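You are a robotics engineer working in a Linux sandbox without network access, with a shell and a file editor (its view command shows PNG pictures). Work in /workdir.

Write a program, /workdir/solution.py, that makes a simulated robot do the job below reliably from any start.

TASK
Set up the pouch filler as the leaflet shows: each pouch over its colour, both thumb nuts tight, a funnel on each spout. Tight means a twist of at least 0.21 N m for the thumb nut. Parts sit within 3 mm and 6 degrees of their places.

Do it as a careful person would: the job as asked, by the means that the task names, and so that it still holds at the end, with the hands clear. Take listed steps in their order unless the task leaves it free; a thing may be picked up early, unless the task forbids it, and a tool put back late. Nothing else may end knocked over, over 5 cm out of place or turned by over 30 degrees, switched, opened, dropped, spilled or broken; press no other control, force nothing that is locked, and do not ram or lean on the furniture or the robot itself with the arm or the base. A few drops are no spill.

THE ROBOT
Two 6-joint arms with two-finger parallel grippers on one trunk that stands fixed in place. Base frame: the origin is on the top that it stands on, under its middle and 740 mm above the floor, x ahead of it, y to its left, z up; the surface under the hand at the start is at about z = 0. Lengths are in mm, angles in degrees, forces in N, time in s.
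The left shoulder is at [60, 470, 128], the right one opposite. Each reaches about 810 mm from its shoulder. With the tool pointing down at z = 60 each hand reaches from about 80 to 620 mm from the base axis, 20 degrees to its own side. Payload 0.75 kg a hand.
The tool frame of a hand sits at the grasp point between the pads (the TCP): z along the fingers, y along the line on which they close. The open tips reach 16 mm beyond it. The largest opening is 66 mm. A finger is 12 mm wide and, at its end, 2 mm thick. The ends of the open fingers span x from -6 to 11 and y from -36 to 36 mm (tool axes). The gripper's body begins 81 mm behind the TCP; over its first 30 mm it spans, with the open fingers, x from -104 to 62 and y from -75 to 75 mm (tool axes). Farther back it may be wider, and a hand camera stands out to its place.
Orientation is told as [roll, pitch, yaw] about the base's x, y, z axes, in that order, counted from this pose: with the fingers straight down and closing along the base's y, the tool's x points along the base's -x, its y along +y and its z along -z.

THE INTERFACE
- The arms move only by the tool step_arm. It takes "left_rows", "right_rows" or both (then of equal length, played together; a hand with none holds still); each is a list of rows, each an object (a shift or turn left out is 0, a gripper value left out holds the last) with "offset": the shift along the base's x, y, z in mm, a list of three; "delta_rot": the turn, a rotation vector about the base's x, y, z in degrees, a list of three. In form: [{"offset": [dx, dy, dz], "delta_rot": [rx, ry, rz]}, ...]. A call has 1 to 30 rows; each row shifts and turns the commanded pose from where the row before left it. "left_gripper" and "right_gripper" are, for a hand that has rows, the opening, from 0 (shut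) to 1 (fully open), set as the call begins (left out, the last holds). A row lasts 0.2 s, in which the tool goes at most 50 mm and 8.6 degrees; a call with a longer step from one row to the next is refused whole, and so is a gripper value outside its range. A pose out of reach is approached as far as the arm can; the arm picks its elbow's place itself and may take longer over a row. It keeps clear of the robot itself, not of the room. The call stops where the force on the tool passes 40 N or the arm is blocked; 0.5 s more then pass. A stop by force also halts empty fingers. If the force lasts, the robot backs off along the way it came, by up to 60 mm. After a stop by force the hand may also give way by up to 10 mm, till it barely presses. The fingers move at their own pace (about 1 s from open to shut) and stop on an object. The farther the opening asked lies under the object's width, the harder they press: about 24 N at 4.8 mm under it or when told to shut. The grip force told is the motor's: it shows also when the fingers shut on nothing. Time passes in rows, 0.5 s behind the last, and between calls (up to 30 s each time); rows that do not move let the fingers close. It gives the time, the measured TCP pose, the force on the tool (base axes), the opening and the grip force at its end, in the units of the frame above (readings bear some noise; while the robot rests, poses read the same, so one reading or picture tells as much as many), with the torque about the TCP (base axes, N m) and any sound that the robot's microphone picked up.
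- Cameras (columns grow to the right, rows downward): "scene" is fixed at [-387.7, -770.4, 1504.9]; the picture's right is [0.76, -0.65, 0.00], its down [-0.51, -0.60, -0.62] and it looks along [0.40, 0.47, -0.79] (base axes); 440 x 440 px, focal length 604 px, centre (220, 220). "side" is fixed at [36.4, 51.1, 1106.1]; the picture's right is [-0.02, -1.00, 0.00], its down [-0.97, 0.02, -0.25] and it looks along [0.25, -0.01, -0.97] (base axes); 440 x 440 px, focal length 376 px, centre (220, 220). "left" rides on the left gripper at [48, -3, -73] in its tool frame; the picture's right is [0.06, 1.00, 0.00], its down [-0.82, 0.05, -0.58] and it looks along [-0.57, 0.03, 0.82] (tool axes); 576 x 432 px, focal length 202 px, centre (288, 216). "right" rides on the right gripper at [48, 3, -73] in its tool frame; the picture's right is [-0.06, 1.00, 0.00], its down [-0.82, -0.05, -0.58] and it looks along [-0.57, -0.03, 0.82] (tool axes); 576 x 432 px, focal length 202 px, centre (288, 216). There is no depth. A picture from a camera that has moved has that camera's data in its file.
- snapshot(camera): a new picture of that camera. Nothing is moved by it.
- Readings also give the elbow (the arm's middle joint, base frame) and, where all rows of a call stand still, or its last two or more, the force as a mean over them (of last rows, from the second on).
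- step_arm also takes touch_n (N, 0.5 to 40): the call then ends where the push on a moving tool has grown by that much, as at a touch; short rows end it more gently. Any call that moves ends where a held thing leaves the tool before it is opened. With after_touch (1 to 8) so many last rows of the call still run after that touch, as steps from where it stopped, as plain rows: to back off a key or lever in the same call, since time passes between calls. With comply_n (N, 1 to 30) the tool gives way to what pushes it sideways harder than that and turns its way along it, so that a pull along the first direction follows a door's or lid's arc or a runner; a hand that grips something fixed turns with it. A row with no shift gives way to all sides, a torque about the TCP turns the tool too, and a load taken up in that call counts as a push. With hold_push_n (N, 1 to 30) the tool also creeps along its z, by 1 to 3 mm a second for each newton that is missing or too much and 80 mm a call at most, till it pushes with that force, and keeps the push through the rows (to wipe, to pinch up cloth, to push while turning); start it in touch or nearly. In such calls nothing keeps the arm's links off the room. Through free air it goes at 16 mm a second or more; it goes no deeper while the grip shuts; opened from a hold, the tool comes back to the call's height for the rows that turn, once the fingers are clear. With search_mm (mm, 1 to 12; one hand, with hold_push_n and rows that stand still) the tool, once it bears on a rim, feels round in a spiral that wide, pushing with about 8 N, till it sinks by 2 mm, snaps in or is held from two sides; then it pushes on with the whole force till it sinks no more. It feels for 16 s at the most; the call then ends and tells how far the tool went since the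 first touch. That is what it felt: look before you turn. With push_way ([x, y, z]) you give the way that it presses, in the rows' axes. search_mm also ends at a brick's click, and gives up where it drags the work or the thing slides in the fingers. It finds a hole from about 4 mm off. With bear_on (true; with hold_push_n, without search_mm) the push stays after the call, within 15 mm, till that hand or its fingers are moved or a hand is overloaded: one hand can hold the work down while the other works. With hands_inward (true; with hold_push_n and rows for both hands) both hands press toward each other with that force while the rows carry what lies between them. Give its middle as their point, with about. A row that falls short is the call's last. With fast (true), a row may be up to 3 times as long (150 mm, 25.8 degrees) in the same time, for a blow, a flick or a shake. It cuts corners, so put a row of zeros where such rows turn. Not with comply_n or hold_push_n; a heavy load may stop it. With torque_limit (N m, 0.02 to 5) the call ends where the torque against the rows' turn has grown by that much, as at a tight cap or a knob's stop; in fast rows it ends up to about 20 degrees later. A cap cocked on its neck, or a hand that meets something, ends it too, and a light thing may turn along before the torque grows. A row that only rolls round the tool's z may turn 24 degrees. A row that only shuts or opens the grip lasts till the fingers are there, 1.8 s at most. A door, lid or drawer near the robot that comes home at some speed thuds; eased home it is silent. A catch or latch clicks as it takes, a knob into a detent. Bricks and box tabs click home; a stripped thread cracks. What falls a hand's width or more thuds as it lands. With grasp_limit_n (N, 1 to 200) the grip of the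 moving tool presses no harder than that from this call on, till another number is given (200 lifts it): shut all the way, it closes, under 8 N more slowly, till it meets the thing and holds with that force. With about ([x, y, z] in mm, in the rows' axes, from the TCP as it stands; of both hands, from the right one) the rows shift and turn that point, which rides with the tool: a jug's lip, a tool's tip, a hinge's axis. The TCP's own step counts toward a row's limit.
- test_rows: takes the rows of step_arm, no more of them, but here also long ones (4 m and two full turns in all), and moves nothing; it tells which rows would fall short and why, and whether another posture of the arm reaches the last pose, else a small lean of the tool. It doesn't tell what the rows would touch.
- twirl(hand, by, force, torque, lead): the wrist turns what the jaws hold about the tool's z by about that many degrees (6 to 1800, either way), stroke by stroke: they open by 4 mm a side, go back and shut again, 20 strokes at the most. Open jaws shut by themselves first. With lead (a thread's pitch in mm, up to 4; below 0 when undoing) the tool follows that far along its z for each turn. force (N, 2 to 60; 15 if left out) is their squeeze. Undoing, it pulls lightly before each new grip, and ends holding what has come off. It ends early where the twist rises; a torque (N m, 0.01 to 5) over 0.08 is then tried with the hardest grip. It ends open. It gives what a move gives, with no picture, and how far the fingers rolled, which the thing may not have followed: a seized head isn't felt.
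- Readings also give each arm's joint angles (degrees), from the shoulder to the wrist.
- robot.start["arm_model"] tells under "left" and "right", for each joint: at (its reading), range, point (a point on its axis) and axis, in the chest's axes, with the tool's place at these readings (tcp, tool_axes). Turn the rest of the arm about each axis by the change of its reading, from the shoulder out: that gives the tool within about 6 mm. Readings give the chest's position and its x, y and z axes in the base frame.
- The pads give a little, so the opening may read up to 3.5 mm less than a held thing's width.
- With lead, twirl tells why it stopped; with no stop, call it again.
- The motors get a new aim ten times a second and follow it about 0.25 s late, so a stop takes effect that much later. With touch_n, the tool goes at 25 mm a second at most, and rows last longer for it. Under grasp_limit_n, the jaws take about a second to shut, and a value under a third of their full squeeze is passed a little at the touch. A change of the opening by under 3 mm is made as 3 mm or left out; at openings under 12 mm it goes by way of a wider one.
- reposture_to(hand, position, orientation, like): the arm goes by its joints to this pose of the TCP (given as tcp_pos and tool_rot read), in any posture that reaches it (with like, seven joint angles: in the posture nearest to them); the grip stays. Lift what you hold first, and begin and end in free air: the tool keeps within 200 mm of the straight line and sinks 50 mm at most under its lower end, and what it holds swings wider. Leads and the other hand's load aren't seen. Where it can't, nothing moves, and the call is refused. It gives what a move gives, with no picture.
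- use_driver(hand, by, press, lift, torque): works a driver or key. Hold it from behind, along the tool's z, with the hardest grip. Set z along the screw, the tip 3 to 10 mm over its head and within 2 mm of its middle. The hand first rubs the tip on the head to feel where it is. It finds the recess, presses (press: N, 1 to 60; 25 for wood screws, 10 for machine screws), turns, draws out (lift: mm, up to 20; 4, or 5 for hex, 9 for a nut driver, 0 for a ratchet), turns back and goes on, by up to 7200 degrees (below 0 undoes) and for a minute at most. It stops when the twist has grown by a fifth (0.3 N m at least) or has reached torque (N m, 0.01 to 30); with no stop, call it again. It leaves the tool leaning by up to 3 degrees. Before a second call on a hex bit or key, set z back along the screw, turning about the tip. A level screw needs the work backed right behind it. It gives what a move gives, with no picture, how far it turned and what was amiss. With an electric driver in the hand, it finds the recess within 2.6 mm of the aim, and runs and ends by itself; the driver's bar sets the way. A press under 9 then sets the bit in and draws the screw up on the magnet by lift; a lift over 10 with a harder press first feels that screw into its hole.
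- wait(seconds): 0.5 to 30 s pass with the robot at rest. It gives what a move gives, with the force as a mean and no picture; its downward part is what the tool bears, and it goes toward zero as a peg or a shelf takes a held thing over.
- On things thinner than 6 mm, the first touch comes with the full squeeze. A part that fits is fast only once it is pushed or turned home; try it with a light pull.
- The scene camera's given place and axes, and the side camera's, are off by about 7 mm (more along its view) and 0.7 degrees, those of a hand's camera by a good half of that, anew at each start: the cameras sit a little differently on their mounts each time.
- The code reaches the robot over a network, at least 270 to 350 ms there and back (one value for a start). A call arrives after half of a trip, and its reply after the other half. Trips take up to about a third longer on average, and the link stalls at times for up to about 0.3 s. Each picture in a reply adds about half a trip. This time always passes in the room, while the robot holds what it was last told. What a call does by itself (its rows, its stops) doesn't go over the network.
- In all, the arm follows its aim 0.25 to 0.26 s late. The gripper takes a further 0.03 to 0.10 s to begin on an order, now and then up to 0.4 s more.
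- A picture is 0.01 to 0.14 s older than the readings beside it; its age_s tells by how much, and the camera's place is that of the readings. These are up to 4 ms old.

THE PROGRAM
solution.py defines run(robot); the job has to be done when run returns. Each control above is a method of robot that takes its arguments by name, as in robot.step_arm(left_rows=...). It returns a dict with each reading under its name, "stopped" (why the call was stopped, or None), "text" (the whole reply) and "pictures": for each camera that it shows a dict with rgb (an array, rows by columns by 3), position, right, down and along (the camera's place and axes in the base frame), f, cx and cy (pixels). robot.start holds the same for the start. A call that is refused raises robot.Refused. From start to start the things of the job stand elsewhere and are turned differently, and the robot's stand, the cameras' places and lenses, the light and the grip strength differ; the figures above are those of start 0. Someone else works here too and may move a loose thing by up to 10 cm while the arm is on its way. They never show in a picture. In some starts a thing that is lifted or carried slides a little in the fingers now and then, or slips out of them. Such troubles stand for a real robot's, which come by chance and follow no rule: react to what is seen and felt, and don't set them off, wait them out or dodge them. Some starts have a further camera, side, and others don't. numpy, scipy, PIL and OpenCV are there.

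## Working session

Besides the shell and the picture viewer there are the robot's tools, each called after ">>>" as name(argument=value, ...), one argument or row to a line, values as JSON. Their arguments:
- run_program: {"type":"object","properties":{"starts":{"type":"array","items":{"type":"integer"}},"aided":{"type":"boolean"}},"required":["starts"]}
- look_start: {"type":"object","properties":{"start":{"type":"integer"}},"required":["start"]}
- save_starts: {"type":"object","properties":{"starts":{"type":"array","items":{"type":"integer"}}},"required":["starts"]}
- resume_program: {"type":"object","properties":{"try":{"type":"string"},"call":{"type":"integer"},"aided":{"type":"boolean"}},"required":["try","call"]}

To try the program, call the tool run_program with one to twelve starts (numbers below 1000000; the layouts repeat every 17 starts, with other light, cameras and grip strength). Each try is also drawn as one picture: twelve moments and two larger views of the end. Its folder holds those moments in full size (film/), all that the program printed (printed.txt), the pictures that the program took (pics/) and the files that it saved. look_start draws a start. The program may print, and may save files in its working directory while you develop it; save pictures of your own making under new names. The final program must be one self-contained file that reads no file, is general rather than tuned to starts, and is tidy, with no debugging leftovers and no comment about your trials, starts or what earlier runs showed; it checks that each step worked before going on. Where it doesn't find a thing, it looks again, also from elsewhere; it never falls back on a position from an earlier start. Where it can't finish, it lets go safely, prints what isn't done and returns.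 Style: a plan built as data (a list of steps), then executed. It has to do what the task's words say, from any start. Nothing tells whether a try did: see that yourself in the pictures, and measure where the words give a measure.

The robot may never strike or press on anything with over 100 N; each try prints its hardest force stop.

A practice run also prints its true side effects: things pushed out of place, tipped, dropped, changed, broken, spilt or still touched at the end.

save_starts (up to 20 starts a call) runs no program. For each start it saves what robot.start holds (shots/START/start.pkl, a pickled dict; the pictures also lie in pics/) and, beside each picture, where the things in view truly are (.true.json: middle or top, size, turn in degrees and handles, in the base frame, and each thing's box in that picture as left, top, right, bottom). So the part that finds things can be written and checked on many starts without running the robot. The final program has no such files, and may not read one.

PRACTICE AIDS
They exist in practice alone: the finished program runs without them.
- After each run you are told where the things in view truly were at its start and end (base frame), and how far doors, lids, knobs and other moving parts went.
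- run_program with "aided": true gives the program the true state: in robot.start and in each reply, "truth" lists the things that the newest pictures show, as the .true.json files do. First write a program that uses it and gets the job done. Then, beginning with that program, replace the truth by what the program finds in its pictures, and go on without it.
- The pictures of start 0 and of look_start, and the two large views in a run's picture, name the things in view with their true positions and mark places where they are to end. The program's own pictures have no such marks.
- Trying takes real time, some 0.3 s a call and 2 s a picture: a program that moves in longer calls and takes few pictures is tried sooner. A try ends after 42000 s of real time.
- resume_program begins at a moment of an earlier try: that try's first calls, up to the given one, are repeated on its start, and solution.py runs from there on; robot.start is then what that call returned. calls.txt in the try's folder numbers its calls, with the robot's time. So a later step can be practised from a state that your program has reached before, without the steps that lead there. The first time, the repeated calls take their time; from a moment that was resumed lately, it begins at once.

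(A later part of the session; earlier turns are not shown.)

```bash
cd /workdir/dev; ls; wc -l src/*; cat src/e_planning.py
```

```text
P.json
aims.py
ba1.py
base0.py
br.py
calls.py
ed.py
err1.py
err2.py
err3.py
exp1.py
exp2.py
exp3.py
exp4.py
exp5.py
exp6.py
exp7.py
exp8.py
fing1.py
fit0.py
fr1.py
fr2.py
harness.py
inhand.py
kin0.py
lay.py
lg.py
mk.sh
mont.py
o.sh
off.py
pl.py
pr.py
sag.py
shp.py
shp2.py
sol.py
sq.py
sq2.py
src
t1.py
t10.py
t11.py
t12.py
t13.py
t14.py
t15.py
t16.py
t17.py
t18.py
t19.py
t2.py
t20.py
t21.py
t22.py
t23.py
t24.py
t25.py
t26.py
t27.py
t28.py
t29.py
t3.py
t30.py
t4.py
t5.py
t6.py
t7.py
t8.py
t9.py
tm.py
tracing.py
  168 src/a_geometry.py
  172 src/b_shapes.py
  258 src/c_vision.py
  213 src/d_finding.py
  287 src/e_planning.py
  180 src/f_motion.py
  283 src/g_bench.py
  203 src/h_skills.py
  262 src/i_run.py
 2026 total


# ------------------------------------------------------------- grasps and free ways

Part = namedtuple("Part", "shape count turns grasps spares widths opening squeeze entry")
Move = namedtuple("Move", "purpose cost arm thing pick place target opening")


def pinches(z, headings, leans, off_centre=0.0):
    """Tool poses, in a part's frame, that put the pads on its axis at height z."""
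    return np.array([shift(z=z) @ spin(Z, heading) @ spin(Y, lean) @ FINGERS_DOWN
                     @ shift(off_centre) @ shift(*-PAD) for heading in headings for lean in leans])


NONE = np.zeros((0, 4, 4))
SPOUT_PINCHES = (pinches(106, (80, 90, 100), range(-60, 1, 10)),
                 pinches(106, range(0, 180, 15), range(-110, 111, 10)))
BRIDGE_PINCHES = (pinches(8, [0], range(-35, 36, 5)),
                  np.concatenate([shift(x) @ pinches(8, [0], range(-40, 41, 20)) for x in (-35, 35)]))
FUNNEL_PINCHES = (pinches(47, [0], range(-100, 101, 10)),
                  np.r_[pinches(47, [0], range(110, 251, 10)), pinches(13, [0], range(85, 276, 15))])
PARTS = {
    "rack": Part(RACK, 1, turns(180), pinches(26, [90], range(-30, 31, 10)), NONE, [18.5], 38, 200, 50),
    "kale": Part(POUCHES["kale"], 2, turns(180), *SPOUT_PINCHES, [13], 38, 10, 75),
    "carrot": Part(POUCHES["carrot"], 2, turns(180), *SPOUT_PINCHES, [13], 38, 10, 75),
    "bridge": Part(BRIDGE, 1, turns(180), *BRIDGE_PINCHES, [44], 58, 200, 45),
    "nut": Part(NUT, 2, turns(45), pinches(9.5, [22.5], [0], PAD[0]),
                pinches(12, [22.5], range(-180, 180, 5)), [28], 46, 200, 40),
    "funnel": Part(FUNNEL, 4, turns(15), *FUNNEL_PINCHES, [52.6, 31.6], 66, 200, 65)}
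FINGERTIPS = pinches(9, range(0, 360, 30), (-40, -20, 0, 20))
HOVER = 55

ARM_BALLS = {1: np.array([(0, 0, z, 45) for z in (150, 225, 300)]),
             2: np.array([(x, 0, 0, 42) for x in range(0, 301, 60)])}
BODY_BALLS = [(48, 0, -88, 22), (-82, 0, -112, 31), (-45, 0, -118, 26), (0, 0, -135, 40), (0, 0, -170, 36),
              *[(0, y, -98, 25) for y in (-52, -26, 0, 26, 52)]]
FINGER_BALLS = np.concatenate([
    np.array(tip) + np.outer([0, 0.1, 0.22, 0.4, 0.65, 1], np.subtract(root, tip)) for tip, root in (
        ((9, 1, 16.7, 0), (9, 36, -37, 2)), ((9, 1, 16.7, 0), (21, 8, -46, 2)),
        ((-1.3, 1, 16, 0), (-26, 8, -57, 2)), ((-1.3, 2, 16, 0), (-21, 29, -57, 2)),
        ((4, 3, 10, 2), (-2, 19, -62, 24)))])


def hand_balls(opening, held=None):
    """Balls (x, y, z, radius) in the tool frame that cover the hand and what it holds."""
    finger = FINGER_BALLS + (0, opening / 2, 0, 0)
    balls = [BODY_BALLS, finger, finger * (1, -1, 1, 1)]
    if held:
        skin = carry(held.pose, held.shape.skin)
        balls.append(np.c_[skin, np.full(len(skin), 2)])
    return np.concatenate(balls)


def gaps_to(things, room, points, radii):
    """The least distance of each set of balls to the table, the room and each of the things."""
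    gaps = [(points[..., Z] - radii).min(-1), (room.distance(points) - radii).min(-1)]
    for thing in things:
        corners = carry(thing.pose, thing.shape.corners)
        outside = np.maximum(corners.min(0) - points, points - corners.max(0)).max(-1) - radii
        near = outside < 40
        outside[near] = (thing.shape.distance(carry(inv(thing.pose), points[near]))
                         - np.broadcast_to(radii, near.shape)[near])
        gaps.append(outside.min(-1))
    return np.stack(gaps, -1)


def crowding(gaps, wanted):
    return (np.maximum(1 - gaps / wanted, 0)**2).sum(-1)


def leeway(joints):
    """How far the joints are from their limits and the wrist from the waist's axis; below 0 is too near."""
    lean, bend = np.radians(joints[..., 1:2]), np.radians(joints[..., 2:3])
    wrist = UPPER_ARM * np.sin(lean) + ELBOW_OFFSET * np.cos(lean) + FOREARM * np.sin(lean + bend)
    limits = np.minimum(joints - JOINT_LOW, JOINT_HIGH - joints)
    return np.nan_to_num(np.concatenate([limits, (wrist - 100) / 5], -1), nan=-99)


def strokes(thing, way):
    """Starts and ends for fingertips that push the thing this way, with the doubt that it follows.

    They start behind it or on its rear edge, in its middle or to one side; they glance off a slanting side.
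    """
    corners, across = carry(thing.pose, thing.shape.corners), np.cross(UP, unit(way))
    sides, outline = (corners - thing.middle) @ across, ConvexHull(corners[:, :2]).equations
    back = np.outer(np.arange(-thing.shape.radius, thing.shape.radius + 20, 3), -unit(way))
    for side, doubt in (0, 0), (0.6 * sides.min(), 0.5), (0.6 * sides.max(), 0.5):
        line = thing.top_over(thing.middle + side * across + back)
        for edge in np.flatnonzero(line[:, Z] > 1)[-1:]:
            facing = outline[(outline @ (*line[edge, :2], 1)).argmax(), :2]
            doubt += 10 * (1 + facing @ unit(way)[:2]) + RANDOM.random()
            yield line[edge + 4], line[edge + 1] + way, doubt
            yield line[edge - 1], line[edge - 1] + way - min(9, line[edge - 1, Z]) * UP, doubt + 3


def pushed(thing, point, way):
    """The poses that a thing passes while this point of it is moved; pushed off its middle, it turns."""
    poses, reach = [thing.pose], thing.shape.radius / 2
    marks = carry(inv(thing.pose), np.array([thing.middle, point]))
    for _ in range(6):
        middle, point = carry(poses[-1], marks)
        lever = np.cross(UP, point - middle) / reach
        turn = lever @ way / 6 / (1 + lever @ lever)
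        poses.append(shift(*middle + way / 6 - turn * lever) @ spin(Z, np.degrees(turn / reach))
                     @ shift(*-middle) @ poses[-1])
    return np.array(poses)


class Planner:
    """Finds grasps and ways among the given things."""

    def __init__(self, room, things):
        self.room, self.things = room, [thing for thing in things if not thing.bearer]

    def without(self, thing):
        return Planner(self.room, [other for other in self.things if other is not thing])

    def gaps(self, arm, joints, hand):
        frames, balls = arm.true_frames(joints), {**ARM_BALLS, 6: hand}
        points = np.concatenate([carry(frames[link], balls[link][:, :3]) for link in balls], -2)
        radii = np.concatenate([balls[link][:, 3] for link in balls])
        gaps = gaps_to(self.things, self.room, points, radii)
        other_arm = (points[..., 1] * arm.side - radii).min(-1) + 290
        return np.concatenate([gaps, other_arm[..., None]], -1)

    def efforts(self, arm, tools, opening, height):
        """What it costs to come down from this height to each tool pose; infinite where it can't."""
        ways = np.stack([arm.above(tools, z) for z in np.linspace(0, height, 4)], -3)
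        joints = arm.joints_for(ways)
        spare = leeway(joints).min(-2)
        fit = (spare.min(-1) > 0) & (abs(tools[..., 2, 1]) < 0.2) & (tools[..., 2, 2] < 0.1)
        gaps = self.gaps(arm, joints[fit], hand_balls(opening)).min(-2)
        cost = (4 * crowding(gaps[:, 1:], 30) + crowding(spare[fit], 15) + 2 * (1 + tools[fit][:, 2, 2])
                + np.maximum(tools[fit][:, 2, 0], 0) + 20 * np.ptp(ways[fit][..., :3, 2], axis=1).max(1))
        costs = np.full(fit.shape, np.inf)
        costs[fit] = np.where(gaps.min(-1) > 1.2, cost, np.inf)
        return costs

    def options(self, arm, part, pose, grasps, height):
        """For each grasp, the cost and the tool pose of its best turn about the part's axis."""
        tools = pose @ part.turns[:, None] @ grasps
        costs = self.efforts(arm, tools, part.opening, height)
        return costs.min(0), tools[costs.argmin(0), np.arange(len(grasps))]

    def move(self, arms, thing, target, purpose="seat"):
        """The easiest way to take the thing to the target with one grasp, or None."""
        part, planner, moves = PARTS[thing.name], self.without(thing), []
        grasps, entry = (part.grasps, part.entry) if purpose == "seat" else (np.r_[part.grasps, part.spares], 40)
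        for arm in arms:
            taking, picks = planner.options(arm, part, thing.pose, grasps, HOVER)
            able = np.isfinite(taking)
            if able.any():
                putting, places = planner.options(arm, part, target, grasps[able], entry)
                costs = taking[able] + putting + norm(grasps[able, :2, 3], axis=1) / 20
                best = costs.argmin()
                moves.append(Move(purpose, costs[best], arm, thing, picks[able][best], places[best], target,
                                  part.opening))
        return cheapest(moves)

    def can_take(self, arms, thing):
        return self.move(arms, thing, thing.pose, "relay") is not None

    def free_spots(self, thing, later):
        """Poses on the bare table where the thing could wait, the nearest and roomiest first."""
        others = self.without(thing).things + later.things
        spots = GRID[::8, ::8][(self.room.bare & self.room.within(60) & (GRID[..., 0] > 70))[::8, ::8]]
        spots = spots[(abs(spots[:, 1]) < 380) & (spots[:, 0] < 520)]
        shape = thing.shape
        rests = [spin(Z, heading_of(thing.pose)) @ pose for rest in shape.rests
                 if tilt_of(rest) < tilt_of(thing.pose) + 40 for pose in shape.headings(rest, 45)]
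        poses = np.array([shift(*spot) @ rest for spot in spots for rest in rests])
        gaps = gaps_to(others, self.room, carry(poses, shape.skin), 0)[:, 1:]
        costs = (3 * crowding(gaps, 40) + norm(poses[:, :2, 3] - thing.pose[:2, 3], axis=1) / 300
                 - poses[:, 2, 2] / 2)
        clear = gaps.min(1) > 18
        return poses[clear][costs[clear].argsort()]

    def relay(self, arms, thing, later, target=None):
        """A move to a spot from which the thing can be taken again among the later things.

        With a target, one more move has to get it there.
        """
        moves = []
        for spot in self.free_spots(thing, later)[:400] if self.can_take(arms, thing) else ():
            waiting = Thing(thing.name, thing.shape, spot)
            onward = later.move(arms, waiting, *(spot, "relay") if target is None else (target, "seat"))
            first = onward and self.move(arms, thing, spot, "relay")
            if first:
                moves.append(first._replace(cost=first.cost + onward.cost))
                if len(moves) == 12 or moves[-1].cost < 1:
                    break
        return cheapest(moves)

    def nudge(self, arms, thing):
        """A move that pushes a thing out into the open with the shut fingertips, or None."""
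        planner, moves = self.without(thing), []
        ways = carry(spin(Z, RANDOM.uniform(0, 30)), np.r_[circle(45, 0, sides=12), circle(90, 0, sides=12)])
        for way in ways[ways[:, X] >= min(100 - thing.middle[X], 0)]:
            for start, end, doubt in strokes(thing, way):
                poses = pushed(thing, end - way, way)
                gaps = gaps_to(planner.things, self.room, carry(poses, thing.shape.skin), 0)[:, 1:]
                if (gaps < np.minimum(gaps[0] - 2, 3)).any():
                    continue
                move = cheapest(self.push(arm, thing, start, end, poses[-1]) for arm in arms)
                if move:
                    crowded = crowding(gaps, 60)
                    stuck = not planner.can_take(arms, Thing(thing.name, thing.shape, move.target))
                    if not stuck or crowded[-1] <= crowded[0]:
                        moves.append(move._replace(cost=move.cost + doubt + crowded[-1] + 5 * stuck))
        return cheapest(moves)

    def push(self, arm, thing, start, end, target):
        """The easiest way for the shut fingertips to push the thing from start to end."""
        planner, picks, places = self.without(thing), shift(*start) @ FINGERTIPS, shift(*end) @ FINGERTIPS
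        costs = (self.efforts(arm, picks, 0, HOVER) + planner.efforts(arm, (picks + places) / 2, 0, 0)
                 + planner.efforts(arm, places, 0, HOVER)) / 6
        return Move("nudge", costs.min(), arm, thing, picks[costs.argmin()], places[costs.argmin()], target, 0)

    def set_aside(self, arm, later):
        """A move that puts the held thing on the table, near the hand."""
        thing, part = arm.held, PARTS[arm.held.name]
        spots = self.free_spots(Thing(thing.name, thing.shape, arm.tool @ thing.pose), later)[:400]
        for spot in spots:
            costs, places = self.options(arm, part, spot, inv(thing.pose)[None], 40)
            if costs[0] < 4:
                return Move("relay", costs[0], arm, thing, None, places[0], spot, part.opening)
        raise Trouble("no place to set the %s down was found" % thing.name)

    def viewpoints(self, arm, x, y):
        """Joint readings from which the hand's camera sees this place from several sides."""
        sight = arm.mount @ shift(0, -100, 240)
        tools = np.array([shift(x, y, 70) @ spin(Z, heading) @ spin(Y, lean) @ FINGERS_DOWN @ shift(*-sight[:3, 3])
                          for heading in range(0, 360, 20) for lean in (-45, -30, 5, 20)])
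        joints = arm.joints_for(tools[self.efforts(arm, tools, 66, 0) < 2])
        return joints[joints[:, 5].argsort()][::len(joints) // 5 + 1]

    def hazards(self, arm, joints, hand):
        """The gaps at these joint readings, and the risk there; a load is to stay low and over free table."""
        gaps = self.gaps(arm, joints, hand)
        risks = 40 * crowding(gaps, 40) + 150 * crowding(gaps, 22)
        if arm.held:
            load = carry(arm.true_tool(joints) @ arm.held.pose, arm.held.shape.skin[::2])
            below = gaps_to(self.things, self.room, np.minimum(load, (np.inf, np.inf, 12)), 0)
            fall = load[..., Z].min(-1) / 70
            risks += fall**2 + (2 + 3 * fall) * crowding(below[:, 1:].clip(0), 40)
        return gaps, risks

    def route(self, arm, start, end, hand):
        """Joint waypoints from start to end that keep clear of everything, or None.

        They are the cheapest path through random postures, whose links are checked as needed.
        """
        least = np.minimum(self.gaps(arm, np.array([start, end]), hand).min(0) - 3, 12)
        steps = RANDOM.normal(size=(900, 6)) * (80, 80, 0, 15, 15, 15) * RANDOM.random((900, 1))
        steps[:, Z] = RANDOM.random(900)**1.5 * 220
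        steps[:12] = np.outer(np.repeat(np.arange(1, 7), 2), (0, 0, 30, 0, 0, 0))
        shares = np.resize([0, 1], 900) + np.r_[np.zeros(12), np.resize([0, 0, 1, -1], 888) * RANDOM.random(888)]
        anchors = arm.true_tool(start + np.outer(shares, end - start))
        if arm.held:
            steps[12::3, Z] = (anchors[:, Z, 3].min() - anchors[12::3, Z, 3]) * RANDOM.uniform(0.5, 1.2, 296)
        nodes = arm.joints_for(nudged(anchors, steps))
        nodes = np.r_[[start, end], nodes[leeway(nodes).min(1) > 0]]
        gaps, risks = self.hazards(arm, nodes, hand)
        nodes, risks = [values[(gaps > least).all(1)][:200] for values in (nodes, risks)]
        lengths = norm((nodes[:, None] - nodes) * (1, 1, 1, 0.3, 0.5, 0.2), axis=-1)
        costs = 20 + lengths * (1 + (risks[:, None] + risks) / 2)
        checked = np.eye(len(nodes), dtype=bool)
        while True:
            totals, after = dijkstra(costs, indices=1, return_predecessors=True, directed=False)
            if not np.isfinite(totals[0]):
                return None
            path = [0]
            while path[-1] != 1:
                path.append(after[path[-1]])
            links = [link for link in zip(path, path[1:]) if not checked[link]]
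            if not links:
                return list(nodes[path[1:]])
            for i, j in links:
                gaps, risks = self.hazards(arm, np.linspace(nodes[i], nodes[j], 4 + int(lengths[i, j] / 2)), hand)
                cost = 20 + lengths[i, j] * (1 + risks.mean())
                costs[i, j] = costs[j, i] = cost if (gaps > least).all() else np.inf
                checked[i, j] = checked[j, i] = True


def cheapest(moves):
    return min((move for move in moves if move and np.isfinite(move.cost)), key=lambda move: move.cost,
               default=None)
```

```bash
cd /workdir/dev; cat t21.py; cat t7.py; cat mk.sh
```

```text
from t7 import *
b,L=bench_at('027_start81',1120); t=b.loose('nut')[0]; m=b.planner.move(b.arms,t,t.pose,'relay'); print(m and (m.cost,180-tilt_of(m.pick)))
b,L=bench_at('027_start81',1210); V=views_in(b,L,1211,1286,'027_start81')[:24]
b.complete(V,'nut'); print([(t.middle.round(),tilt_of(t.pose)) for t in b.loose('nut')])
for cp in (1305,1388,1442,1525,1610,1693,1862):
    b,L=bench_at('027_start89',cp); t=b.loose('funnel')[0]; n=b.planner.nudge(b.arms,t); print(cp,t.middle.round(),t.pose[:3,2],n and (round(n.cost,1),n.pick[:3,3].round(),(n.place-n.pick)[:3,3].round()))
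from lg import *
import glob
def bench_at(run,n):
    L=log_of(run)
    class R: start=L[0][2]
    b=Bench(R); f=max((f for f in glob.glob(f'/workdir/runs/{run}/cp*.pkl') if int(f.split('cp')[-1][:-4])<=n),key=lambda f:int(f.split('cp')[-1][:-4]))
    restore(b,f); return b,L
def views_in(b,L,a,z,run):
    A={x.hand:x for x in b.arms}
    return [View(A[c],p,r[c+'_gripper_width'] if c+'_gripper_width' in r else 66) for i,c,p,r in pics(L,run) if a<=i<=z]
if __name__=='__main__':
  for run,n,z,slot in (('018_start0',477,533,0),('018_start3',278,335,1)):
    b,L=bench_at(run,n); V=views_in(b,L,n,z,run); print(len(V))
    tgt=b.stand.pose@shift(SLOTS_X[slot],0,55)@spin(Z,90)
    T=[t for t in L[z-2][2].get('truth') or L[z-3][2]['truth'] if 'carrot' in t['name']]; print([(t['centre'],t['tilt'],t['yaw']) for t in T],sol.GAUGE)
    t=min(b.loose('carrot'),key=lambda t:abs(t.pose[1,3]-(-37 if slot==0 else -314))); b.forget(t)
    t0=time.time(); P=tumbles(V,b.scene,t.shape,tgt); print(time.time()-t0)
    F=find(V,b.scene,'carrot',t.shape,1,P); print(time.time()-t0)
    for m,x in sol.FINDS[:14]: print('%.0f'%m,x.middle.round(),'%.0f %.0f'%(tilt_of(x.pose),heading_of(x.pose)),np.round(support(V,b.scene,x),2))
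    print(len(sol.FINDS))
#!/bin/bash
# mk.sh - : only sol.py ; mk.sh final ; mk.sh dbg [run cp] 
cd /workdir/dev
( cat src/*.py tracing.py; echo "RESUME=None"; echo "import pickle as _pk" ) > sol.py
case "$1" in
 final) cat src/*.py | grep -v '#D$' > ../solution.py;;
 dbg) ( cat src/*.py tracing.py; if [ -n "$2" ]; then printf "RESUME='/workdir/runs/$2/cp%03d.pkl'\n" $3; else echo "RESUME=None"; fi; echo "FAULTS=${FAULTS:-None}"; cat harness.py ) > ../solution.py;;
esac
```

```bash
cd /workdir/dev; cat src/i_run.py; cat src/h_skills.py
```

```text
# ------------------------------------------------------------------------- the plan

class Seat:
    """The step that seats a part at a pose on the stand; the seat's mouth is depth above it."""

    def __init__(self, name, at, depth):
        self.name, self.at, self.depth = name, at, depth
        self.words = "seating the %s at %+.0f mm along the stand" % (name, at[X, 3])
        self.thing, self.tries = None, 0

    def done(self, bench):
        return self.thing in bench.seated

    def advance(self, bench, plan):
        if self.accept(bench):
            return
        if not bench.loose(self.name):
            raise Trouble("no loose %s was found" % self.name)
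        move = next(filter(None, possible_moves(bench, plan, self)), None)
        if not move:
            raise Trouble("no way to take the %s was found" % self.name)
        print({"seat": "STEP"}.get(move.purpose, move.purpose.upper()), move.thing.name, move.arm.hand, "%.1f" % move.cost, move.pick[:2, 3].round(), move.place[:2, 3].round(), "lean %.0f>%.0f" % (180 - tilt_of(move.pick), 180 - tilt_of(move.place)), "tilt %.0f>%.0f" % (tilt_of(move.thing.pose), tilt_of(move.target)))  #D
        if move.purpose == "nudge":
            nudge(bench, move)
        elif move.purpose == "relay":
            pick(bench, move)
            put_down(bench, move)
        else:
            pick(bench, move)
            seat(bench, move, self.depth)
            measure(bench, move.arm, move.thing, move.target)
            if not self.accept(bench) and (self.name not in POUCHES or self.tries > 2):
                raise Trouble("the %s sits off its place" % self.name)
            self.tries += 1

    def accept(self, bench):
        """Notes a part that sits in the seat. A pouch stands free there; the seat locates the others."""
        target, free = bench.stand.pose @ self.at, self.name in POUCHES
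        limits = np.array([2, 3.2]) * min(1 + 0.13 * self.tries, 1.4) if free else (3, 4.5)
        for thing in bench.loose(self.name):
            if sits_at(thing, target, *limits):
                if not free:
                    thing.pose = closest(alike(thing.shape, target), thing.pose)
                self.thing = thing
                bench.note_seated(thing)
        return self.done(bench)


class Tighten:
    """The step that screws the nut of an earlier step down to a pose on the stand."""

    name = None

    def __init__(self, seating, at):
        self.seating, self.at, self.thing = seating, at, None
        self.words = "tightening the nut at %+.0f mm along the stand" % at[X, 3]

    def done(self, bench):
        return self.thing in bench.seated

    def advance(self, bench, plan):
        nut, target = self.seating.thing, bench.stand.pose @ self.at
        move = bench.planner.move(bench.arms, nut, nut.pose)
        if not move:
            raise Trouble("no way to the nut was found")
        print("TIGHTEN", move.arm.hand)  #D
        approach(bench, move, inv(nut.pose) @ shift(z=target[Z, 3] + 1 - nut.pose[Z, 3]) @ move.pick)
        screw_down(move.arm)
        let_go(move.arm)
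        measure(bench, move.arm, nut, target)
        if sits_at(nut, target, 3, 6, 2.8):
            self.thing, nut.pose = nut, closest(alike(NUT, target), nut.pose)
        bench.note_seated(nut)


class Inspect:
    """The step that checks from all sides that the seated parts are still in their places."""

    name, words = None, "checking the finished filler"

    def __init__(self):
        self.checked = None

    def done(self, bench):
        return self.checked == set(bench.seated)

    def advance(self, bench, plan):
        seated = set(bench.seated)
        bench.review(bench.views_of(bench.stand.pose))
        if seated != set(bench.seated):
            raise Trouble("a part has left its seat")
        self.checked = seated


def slot_colours(views, stand):
    """Reads the strips on the stand's side: which pouch belongs over each slot."""
    greenness = np.zeros(len(SLOTS_X))
    for view, side in itertools.product(views, (-1, 1)):
        points = carry(stand.pose, np.array([[(x + dx, 65.5 * side, 7) for dx in (-15, 0, 15)] for x in SLOTS_X]))
        pixels, depth = view.project(points)
        facing = side * (view.camera[:3, 3] - stand.pose[:3, 3]) @ stand.pose[:3, 1] > 100
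        shown = facing & (depth > 20) & (pixels > 0).all(-1) & (pixels < view.size).all(-1)
        greenness += (shown * (view.share("kale", pixels) - view.share("carrot", pixels))).sum(1)
    print("greenness", greenness)  #D
    return ["kale" if rank < 2 else "carrot" for rank in np.argsort(np.argsort(-greenness))]


def make_plan(colours):
    """The leaflet's steps, in its order."""
    bridge_top = POST_SHOULDER + BRIDGE_THICK
    plan = [Seat("rack", shift(z=8), 6)]
    plan += [Seat(colour, shift(x, 0, 12) @ spin(Z, 90), 36) for colour in POUCHES
             for x, marked in zip(SLOTS_X[::-1], colours[::-1]) if marked == colour]
    plan.append(Seat("bridge", shift(z=POST_SHOULDER), POST_TOP - POST_SHOULDER))
    for x in (POST_X, -POST_X):
        plan.append(Seat("nut", shift(x, 0, POST_TOP - 4.6), 4.6))
        plan.append(Tighten(plan[-1], shift(x, 0, bridge_top)))
    plan += [Seat("funnel", shift(x, 0, bridge_top - 9.5), 11) for x in SLOTS_X]
    return plan + [Inspect()]


def best_move(bench, later, things, target):
    """The next move that gets one of the things to the target, directly or by way of a spot, or None.

    later is the planner for the scene in which the part is to be seated.
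    """
    direct = cheapest(later.move(bench.arms, thing, target) for thing in things)
    if direct and direct.cost < 5:
        return direct
    relay = cheapest(bench.planner.relay(bench.arms, thing, later.without(thing), target) for thing in things)
    return relay if relay and (not direct or relay.cost < direct.cost - 1.5) else direct


def early_move(bench, plan):
    """Thinks the plan through; gives a move for a part that the earlier ones would shut in."""
    later, spoken_for = bench.planner, []
    for step in plan:
        things = [thing for thing in bench.loose(step.name) if thing not in spoken_for]
        if step.done(bench) or not things:
            continue
        target = bench.stand.pose @ step.at
        if step.name in ("bridge", "nut"):
            move = best_move(bench, later, things, target)
            if move and move.purpose == "relay":
                return move
        else:
            move = cheapest(later.move(bench.arms, thing, target) for thing in things)
        thing = move.thing if move else things[0]
        spoken_for.append(thing)
        later = Planner(bench.room, later.without(thing).things + [Thing(thing.name, thing.shape, target)])
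    return None


def strays(bench):
    """The parts that are on the stand but not seated, from the top down."""
    things = [thing for name in PARTS for thing in bench.loose(name)
              if (abs(carry(inv(bench.stand.pose), thing.middle[None])[0, :2]) < (175, 72)).all()]
    return sorted(things, key=lambda thing: -carry(thing.pose, thing.shape.corners)[:, Z].max())


def clearing_move(bench, thing):
    """A move that takes away a loose part which keeps the hands from the thing, or None."""
    planner, arms = bench.planner, bench.arms
    elbow_room = Thing("room", Shape(("pale", lathe((120, 0), (120, 100)))), shift(*thing.middle[:2]))
    for other in [other for name in PARTS for other in bench.loose(name) if other is not thing]:
        rest = planner.without(other)
        if rest.can_take(arms, thing) or rest.nudge(arms, thing):
            move = planner.relay(arms, other, Planner(bench.room, rest.things + [elbow_room]))
            if move:
                return move
    return None


def possible_moves(bench, plan, step):
    """Moves toward seating the step's part, the most direct kind first; None where a kind has none."""
    planner, arms = bench.planner, bench.arms
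    things, target = bench.loose(step.name), bench.stand.pose @ step.at
    for stray in strays(bench):
        if stray in things:
            yield best_move(bench, planner, [stray], target)
        yield planner.relay(arms, stray, planner.without(stray))
    if step is plan[0]:
        yield early_move(bench, plan)
    yield best_move(bench, planner, things, target)
    yield cheapest(planner.relay(arms, thing, planner.without(thing)) for thing in things)
    for _ in range(3):
        yield cheapest(planner.nudge(arms, thing) for thing in things)
    for thing in things:
        yield clearing_move(bench, thing)


def free_hand(bench):
    """Takes the working hand up out of whatever it was doing, and sets its load on the table."""
    arm = bench.busy
    if not arm:
        return
    if arm.held and not arm.bears(arm.held.name):
        bench.forget(arm.held)
        arm.release()
    if not arm.held:
        arm.relax()
        arm.grip(arm.opening + 15)
    arm.rise(8, 22, HOVER)
    if arm.held:
        put_down(bench, bench.planner.set_aside(arm, bench.planner))


def execute(bench, plan):
    """Works through the plan; after trouble it looks the table over again and takes the step up afresh."""
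    rounds, troubles, shaken = Counter(), Counter(), False
    while True:
        step = next((step for step in plan if not step.done(bench)), None)
        if not shaken: checkpoint(bench, plan)  #D
        rounds[step] += 1
        if step is None or rounds[step] > 40 or max(troubles.values(), default=0) > 6:
            return
        try:
            if shaken:
                free_hand(bench)
                bench.survey_again()
                shaken = False
            else:
                step.advance(bench, plan)
        except Trouble as trouble:
            print("Trouble in %s: %s" % (step.words, trouble))
            troubles[step, str(trouble)] += 1
            shaken = True


def clear_hands(bench):
    """Leaves the hands empty and away from the work."""
    for _ in range(3):
        try:
            free_hand(bench)
            bench.park()
            break
        except Trouble as trouble:
            print("Trouble in clearing the hands:", trouble)


def read_job(bench):
    """Surveys the table and makes the plan for the colours that the stand is marked with."""
    views = bench.first_survey()
    trace_scene(bench)  #D
    return make_plan(slot_colours(views, bench.stand))


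def run(robot):
    bench = Bench(robot)
    if RESUME: return execute(*restore(bench))  #D
    try:
        plan = read_job(bench)
    except Trouble as trouble:
        print("Not done: the whole job, since", trouble)
        return
    execute(bench, plan)
    clear_hands(bench)
    for step in plan:
        if not step.done(bench):
            print("Not done:", step.words)


# --------------------------------------------------------------- picking and placing

TWIST_AIM, TWIST_ENOUGH = 0.3, 0.24


def goal_for(move, target):
    """The tool pose next to the planned one that brings the held thing to the target."""
    return closest(alike(move.thing.shape, target) @ inv(move.thing.pose), move.place)


def approach(bench, move, grasp):
    """Brings the fingers to a pose in the thing's frame, checking on the way that it is still there."""
    arm, thing = move.arm, move.thing
    bench.travel(arm, arm.joints_at(arm.above(thing.pose @ grasp, HOVER)), move.opening)
    bench.handled, place = thing, thing.middle
    for height, within, least in (HOVER, 2.5, least_support(thing)), (27, 2, SOME), (15, 1.2, SOME):
        arm.settle(arm.above(thing.pose @ grasp, height), within, 2)
        view = bench.look(arm, thing, doubt_of(thing))
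        if not bench.bears_out(view, [thing], least) or thing.shape.long and bench.has_slid(view, thing):
            bench.miss(thing.name, place)
    arm.reach(arm.above(thing.pose @ grasp, 6))
    if arm.settle(thing.pose @ grasp, 1.25, 5) > 5:
        raise Trouble("the fingers did not get around the " + thing.name)


def clasp(arm, name):
    """Shuts the fingers; tells whether they have the part where it is to be held."""
    arm.grip(0, grasp_limit_n=PARTS[name].squeeze)
    arm.grip(0)
    return any(-5 < arm.opening - width < 4 for width in PARTS[name].widths)


def pick(bench, move):
    """Takes up the move's thing."""
    arm, thing = move.arm, move.thing
    grasp = inv(thing.pose) @ move.pick
    for _ in range(2):
        approach(bench, move, grasp)
        if clasp(arm, thing.name) and gap(thing.pose @ grasp, arm.tool)[Z] < 3.5:
            break
        print("  missed", arm.opening, gap(thing.pose @ grasp, arm.tool)[:3].round(1))  #D
        let_go(arm)
    else:
        raise Trouble("the fingers missed the " + thing.name)
    print("  gripped", arm.opening, gap(thing.pose @ grasp, arm.tool)[:3].round(1), arm.reading[arm.hand + "_finger_force"])  #D
    thing.pose, thing.bearer = inv(arm.tool) @ thing.pose, arm
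    thing.pose = shift(y=-(thing.pose @ grasp @ shift(*PAD))[Y, 3]) @ thing.pose
    arm.held = thing
    arm.rise(15, HOVER)
    bench.look(arm)


def let_go(arm):
    """Opens the hand and draws it up a little."""
    arm.release()
    arm.grip(arm.opening + 15)
    arm.rise(8, 17, 28)


def put_down(bench, move):
    """Sets the held thing on the table at the move's target."""
    arm, thing = move.arm, move.thing
    bench.travel(arm, arm.joints_at(arm.above(goal_for(move, move.target), 40)))
    bench.look(arm)
    for height in (20, 9, 2):
        arm.reach(arm.above(goal_for(move, move.target), height))
    arm.press(3)
    let_go(arm)
    thing.pose = closest(alike(thing.shape, move.target), thing.pose)
    if not bench.bears_out(bench.look(arm, thing, doubt_of(thing)), [thing]):
        raise Trouble("the %s did not stay where it was set down" % thing.name)
    arm.rise(HOVER - 28)


def nudge(bench, move):
    """Pushes the thing along the table with the shut fingertips, and sees where it has got to."""
    arm, thing = move.arm, move.thing
    grasp, stroke = inv(thing.pose) @ move.pick, gap(move.pick, move.place)[:3]
    approach(bench, move, grasp)
    arm.reach(arm.above(thing.pose @ grasp, stroke[Z]))
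    arm.reach(shift(*stroke) @ thing.pose @ grasp)
    arm.rise(8, 22, HOVER)
    thing.pose = move.target
    bench.survey_again()


def is_caught(arm):
    """Whether the held part stays put when the hand tries to shift it sideways."""
    start = arm.tool
    moved = []
    for step in (4, -4):
        arm.reach(shift(y=step) @ start)
        moved.append(arm.tool[Y, 3])
    arm.relax()
    print(" wiggle %.1f" % (moved[0] - moved[1]), end="")  #D
    return moved[0] - moved[1] < 2


def peck(arm, goal, depth):
    """Tries places around the goal till the held part sinks in; feeling round would turn a pouch under it."""
    for aside in circle(3, 0, sides=7)[np.arange(7) * 3 % 7]:
        if gap(goal, arm.tool)[Z] < depth - 2.8:
            return
        arm.reach(arm.above(arm.tool, 5))
        arm.settle(arm.above(shift(*aside) @ goal, depth + 4), 1, 4)
        arm.reach(arm.above(shift(*aside) @ goal, depth - 2))
        arm.reach(arm.above(shift(*aside) @ goal, 4))
        print(" peck", gap(goal, arm.tool)[:3].round(1), end="")  #D


def insert(arm, goal, depth):
    """Lowers the held part into a seat whose mouth is depth above the goal; tells whether it went in.

    A pouch is let down without a push, which would shift it in its wide pocket.
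    """
    def say(tag):  #D
        print("    " + tag, gap(goal, arm.tool)[:3].round(1), end="")  #D
    arm.settle(arm.above(goal, depth + 5), 1.2 if arm.held.name in POUCHES else 0.9, 5)
    say("over")  #D
    for height in np.linspace(depth, 4, int(depth / 11) + 2):
        arm.reach(arm.above(goal, height))
        blocked = gap(goal, arm.tool)[Z] > height + 5
        if blocked:
            break
    say("z%.0f" % height)  #D
    if arm.held.name in POUCHES:
        return not blocked and arm.settle(arm.above(goal, 2), 0.9, 6) < 4
    if arm.held.name == "funnel":
        peck(arm, goal, depth)
    arm.press(6)
    bearing = gap(goal, arm.tool)[Z]
    say("press")  #D
    if bearing < 3 and (arm.held.name != "nut" or is_caught(arm)):
        return True
    arm.press(6, search_mm=6)
    height = gap(goal, arm.tool)[Z]
    say("search")  #D
    if arm.held.name == "nut":
        return (height < 4 or height < bearing - 2.5) and is_caught(arm)
    return height < 7


def seat(bench, move, depth):
    """Sets the held part into its seat on the stand and lets go of it."""
    arm, thing, entry = move.arm, move.thing, PARTS[move.thing.name].entry
    bench.travel(arm, arm.joints_at(arm.above(goal_for(move, move.target), entry)))
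    for _ in range(3):
        for height in (entry, depth + 12):
            arm.settle(arm.above(goal_for(move, move.target), height), 3, 2)
            view = bench.look(arm)
            if not bench.bears_out(view, [bench.stand, *bench.seated]):
                bench.miss("stand", bench.stand.middle)
            if thing.name == "nut" and not bench.bears_out(view, [thing], 0.55):
                raise Trouble("the nut sits askew in the fingers")
        went_in = insert(arm, goal_for(move, move.target), depth)
        print("  end", gap(goal_for(move, move.target), arm.tool).round(1))  #D
        if went_in:
            let_go(arm)
            return
        arm.rise(10, 20)
    raise Trouble("the %s did not go into its seat" % thing.name)


def measure(bench, arm, thing, target):
    """Measures a part that the hand has just left at the target, and draws the hand up."""
    target = thing.pose = closest(alike(thing.shape, target), thing.pose)
    spread = STANDING if thing.name in POUCHES else ON_STUD if thing.name == "nut" else IN_SEAT
    view = bench.look(arm, thing, spread)
    print("  result", gap(target, thing.pose).round(1))  #D
    if not bench.bears_out(view, [thing]):
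        raise Trouble("the %s is not in its seat" % thing.name)
    arm.rise(HOVER - 28)


def snug_up(arm, idle):
    """Turns a nut that has met its seat on in small steps; gives the twist that it then has borne."""
    opening, twists = arm.opening, [0.0]
    while len(twists) < 10:
        arm.roll(2, 2)
        twists.append(arm.twist - idle)
        if np.mean(twists[-2:]) > TWIST_AIM or arm.opening > opening + 0.6:
            break
    print("  twists", np.round(twists, 2), "idle %.2f" % idle, arm.opening - opening)  #D
    return np.convolve(twists, [0.5, 0.5]).max()


def screw_down(arm):
    """Turns the nut between the open fingers stroke by stroke till it is tight."""
    idle = []
    for _ in range(14):
        arm.roll(-45 * int((arm.rolled + 166) / 45), 23)
        if not clasp(arm, "nut"):
            raise Trouble("the fingers missed the nut")
        if not arm.roll(min(142 - arm.rolled, 270), 9, torque_limit=0.15):
            idle.append(arm.twist)
        elif snug_up(arm, np.clip(np.median(idle or [0.04]), 0, 0.12)) > TWIST_ENOUGH:
            print("  strokes", len(idle))  #D
            return arm.relax()
        arm.relax()
        arm.grip(PARTS["nut"].opening)
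    raise Trouble("the nut did not get tight")
```

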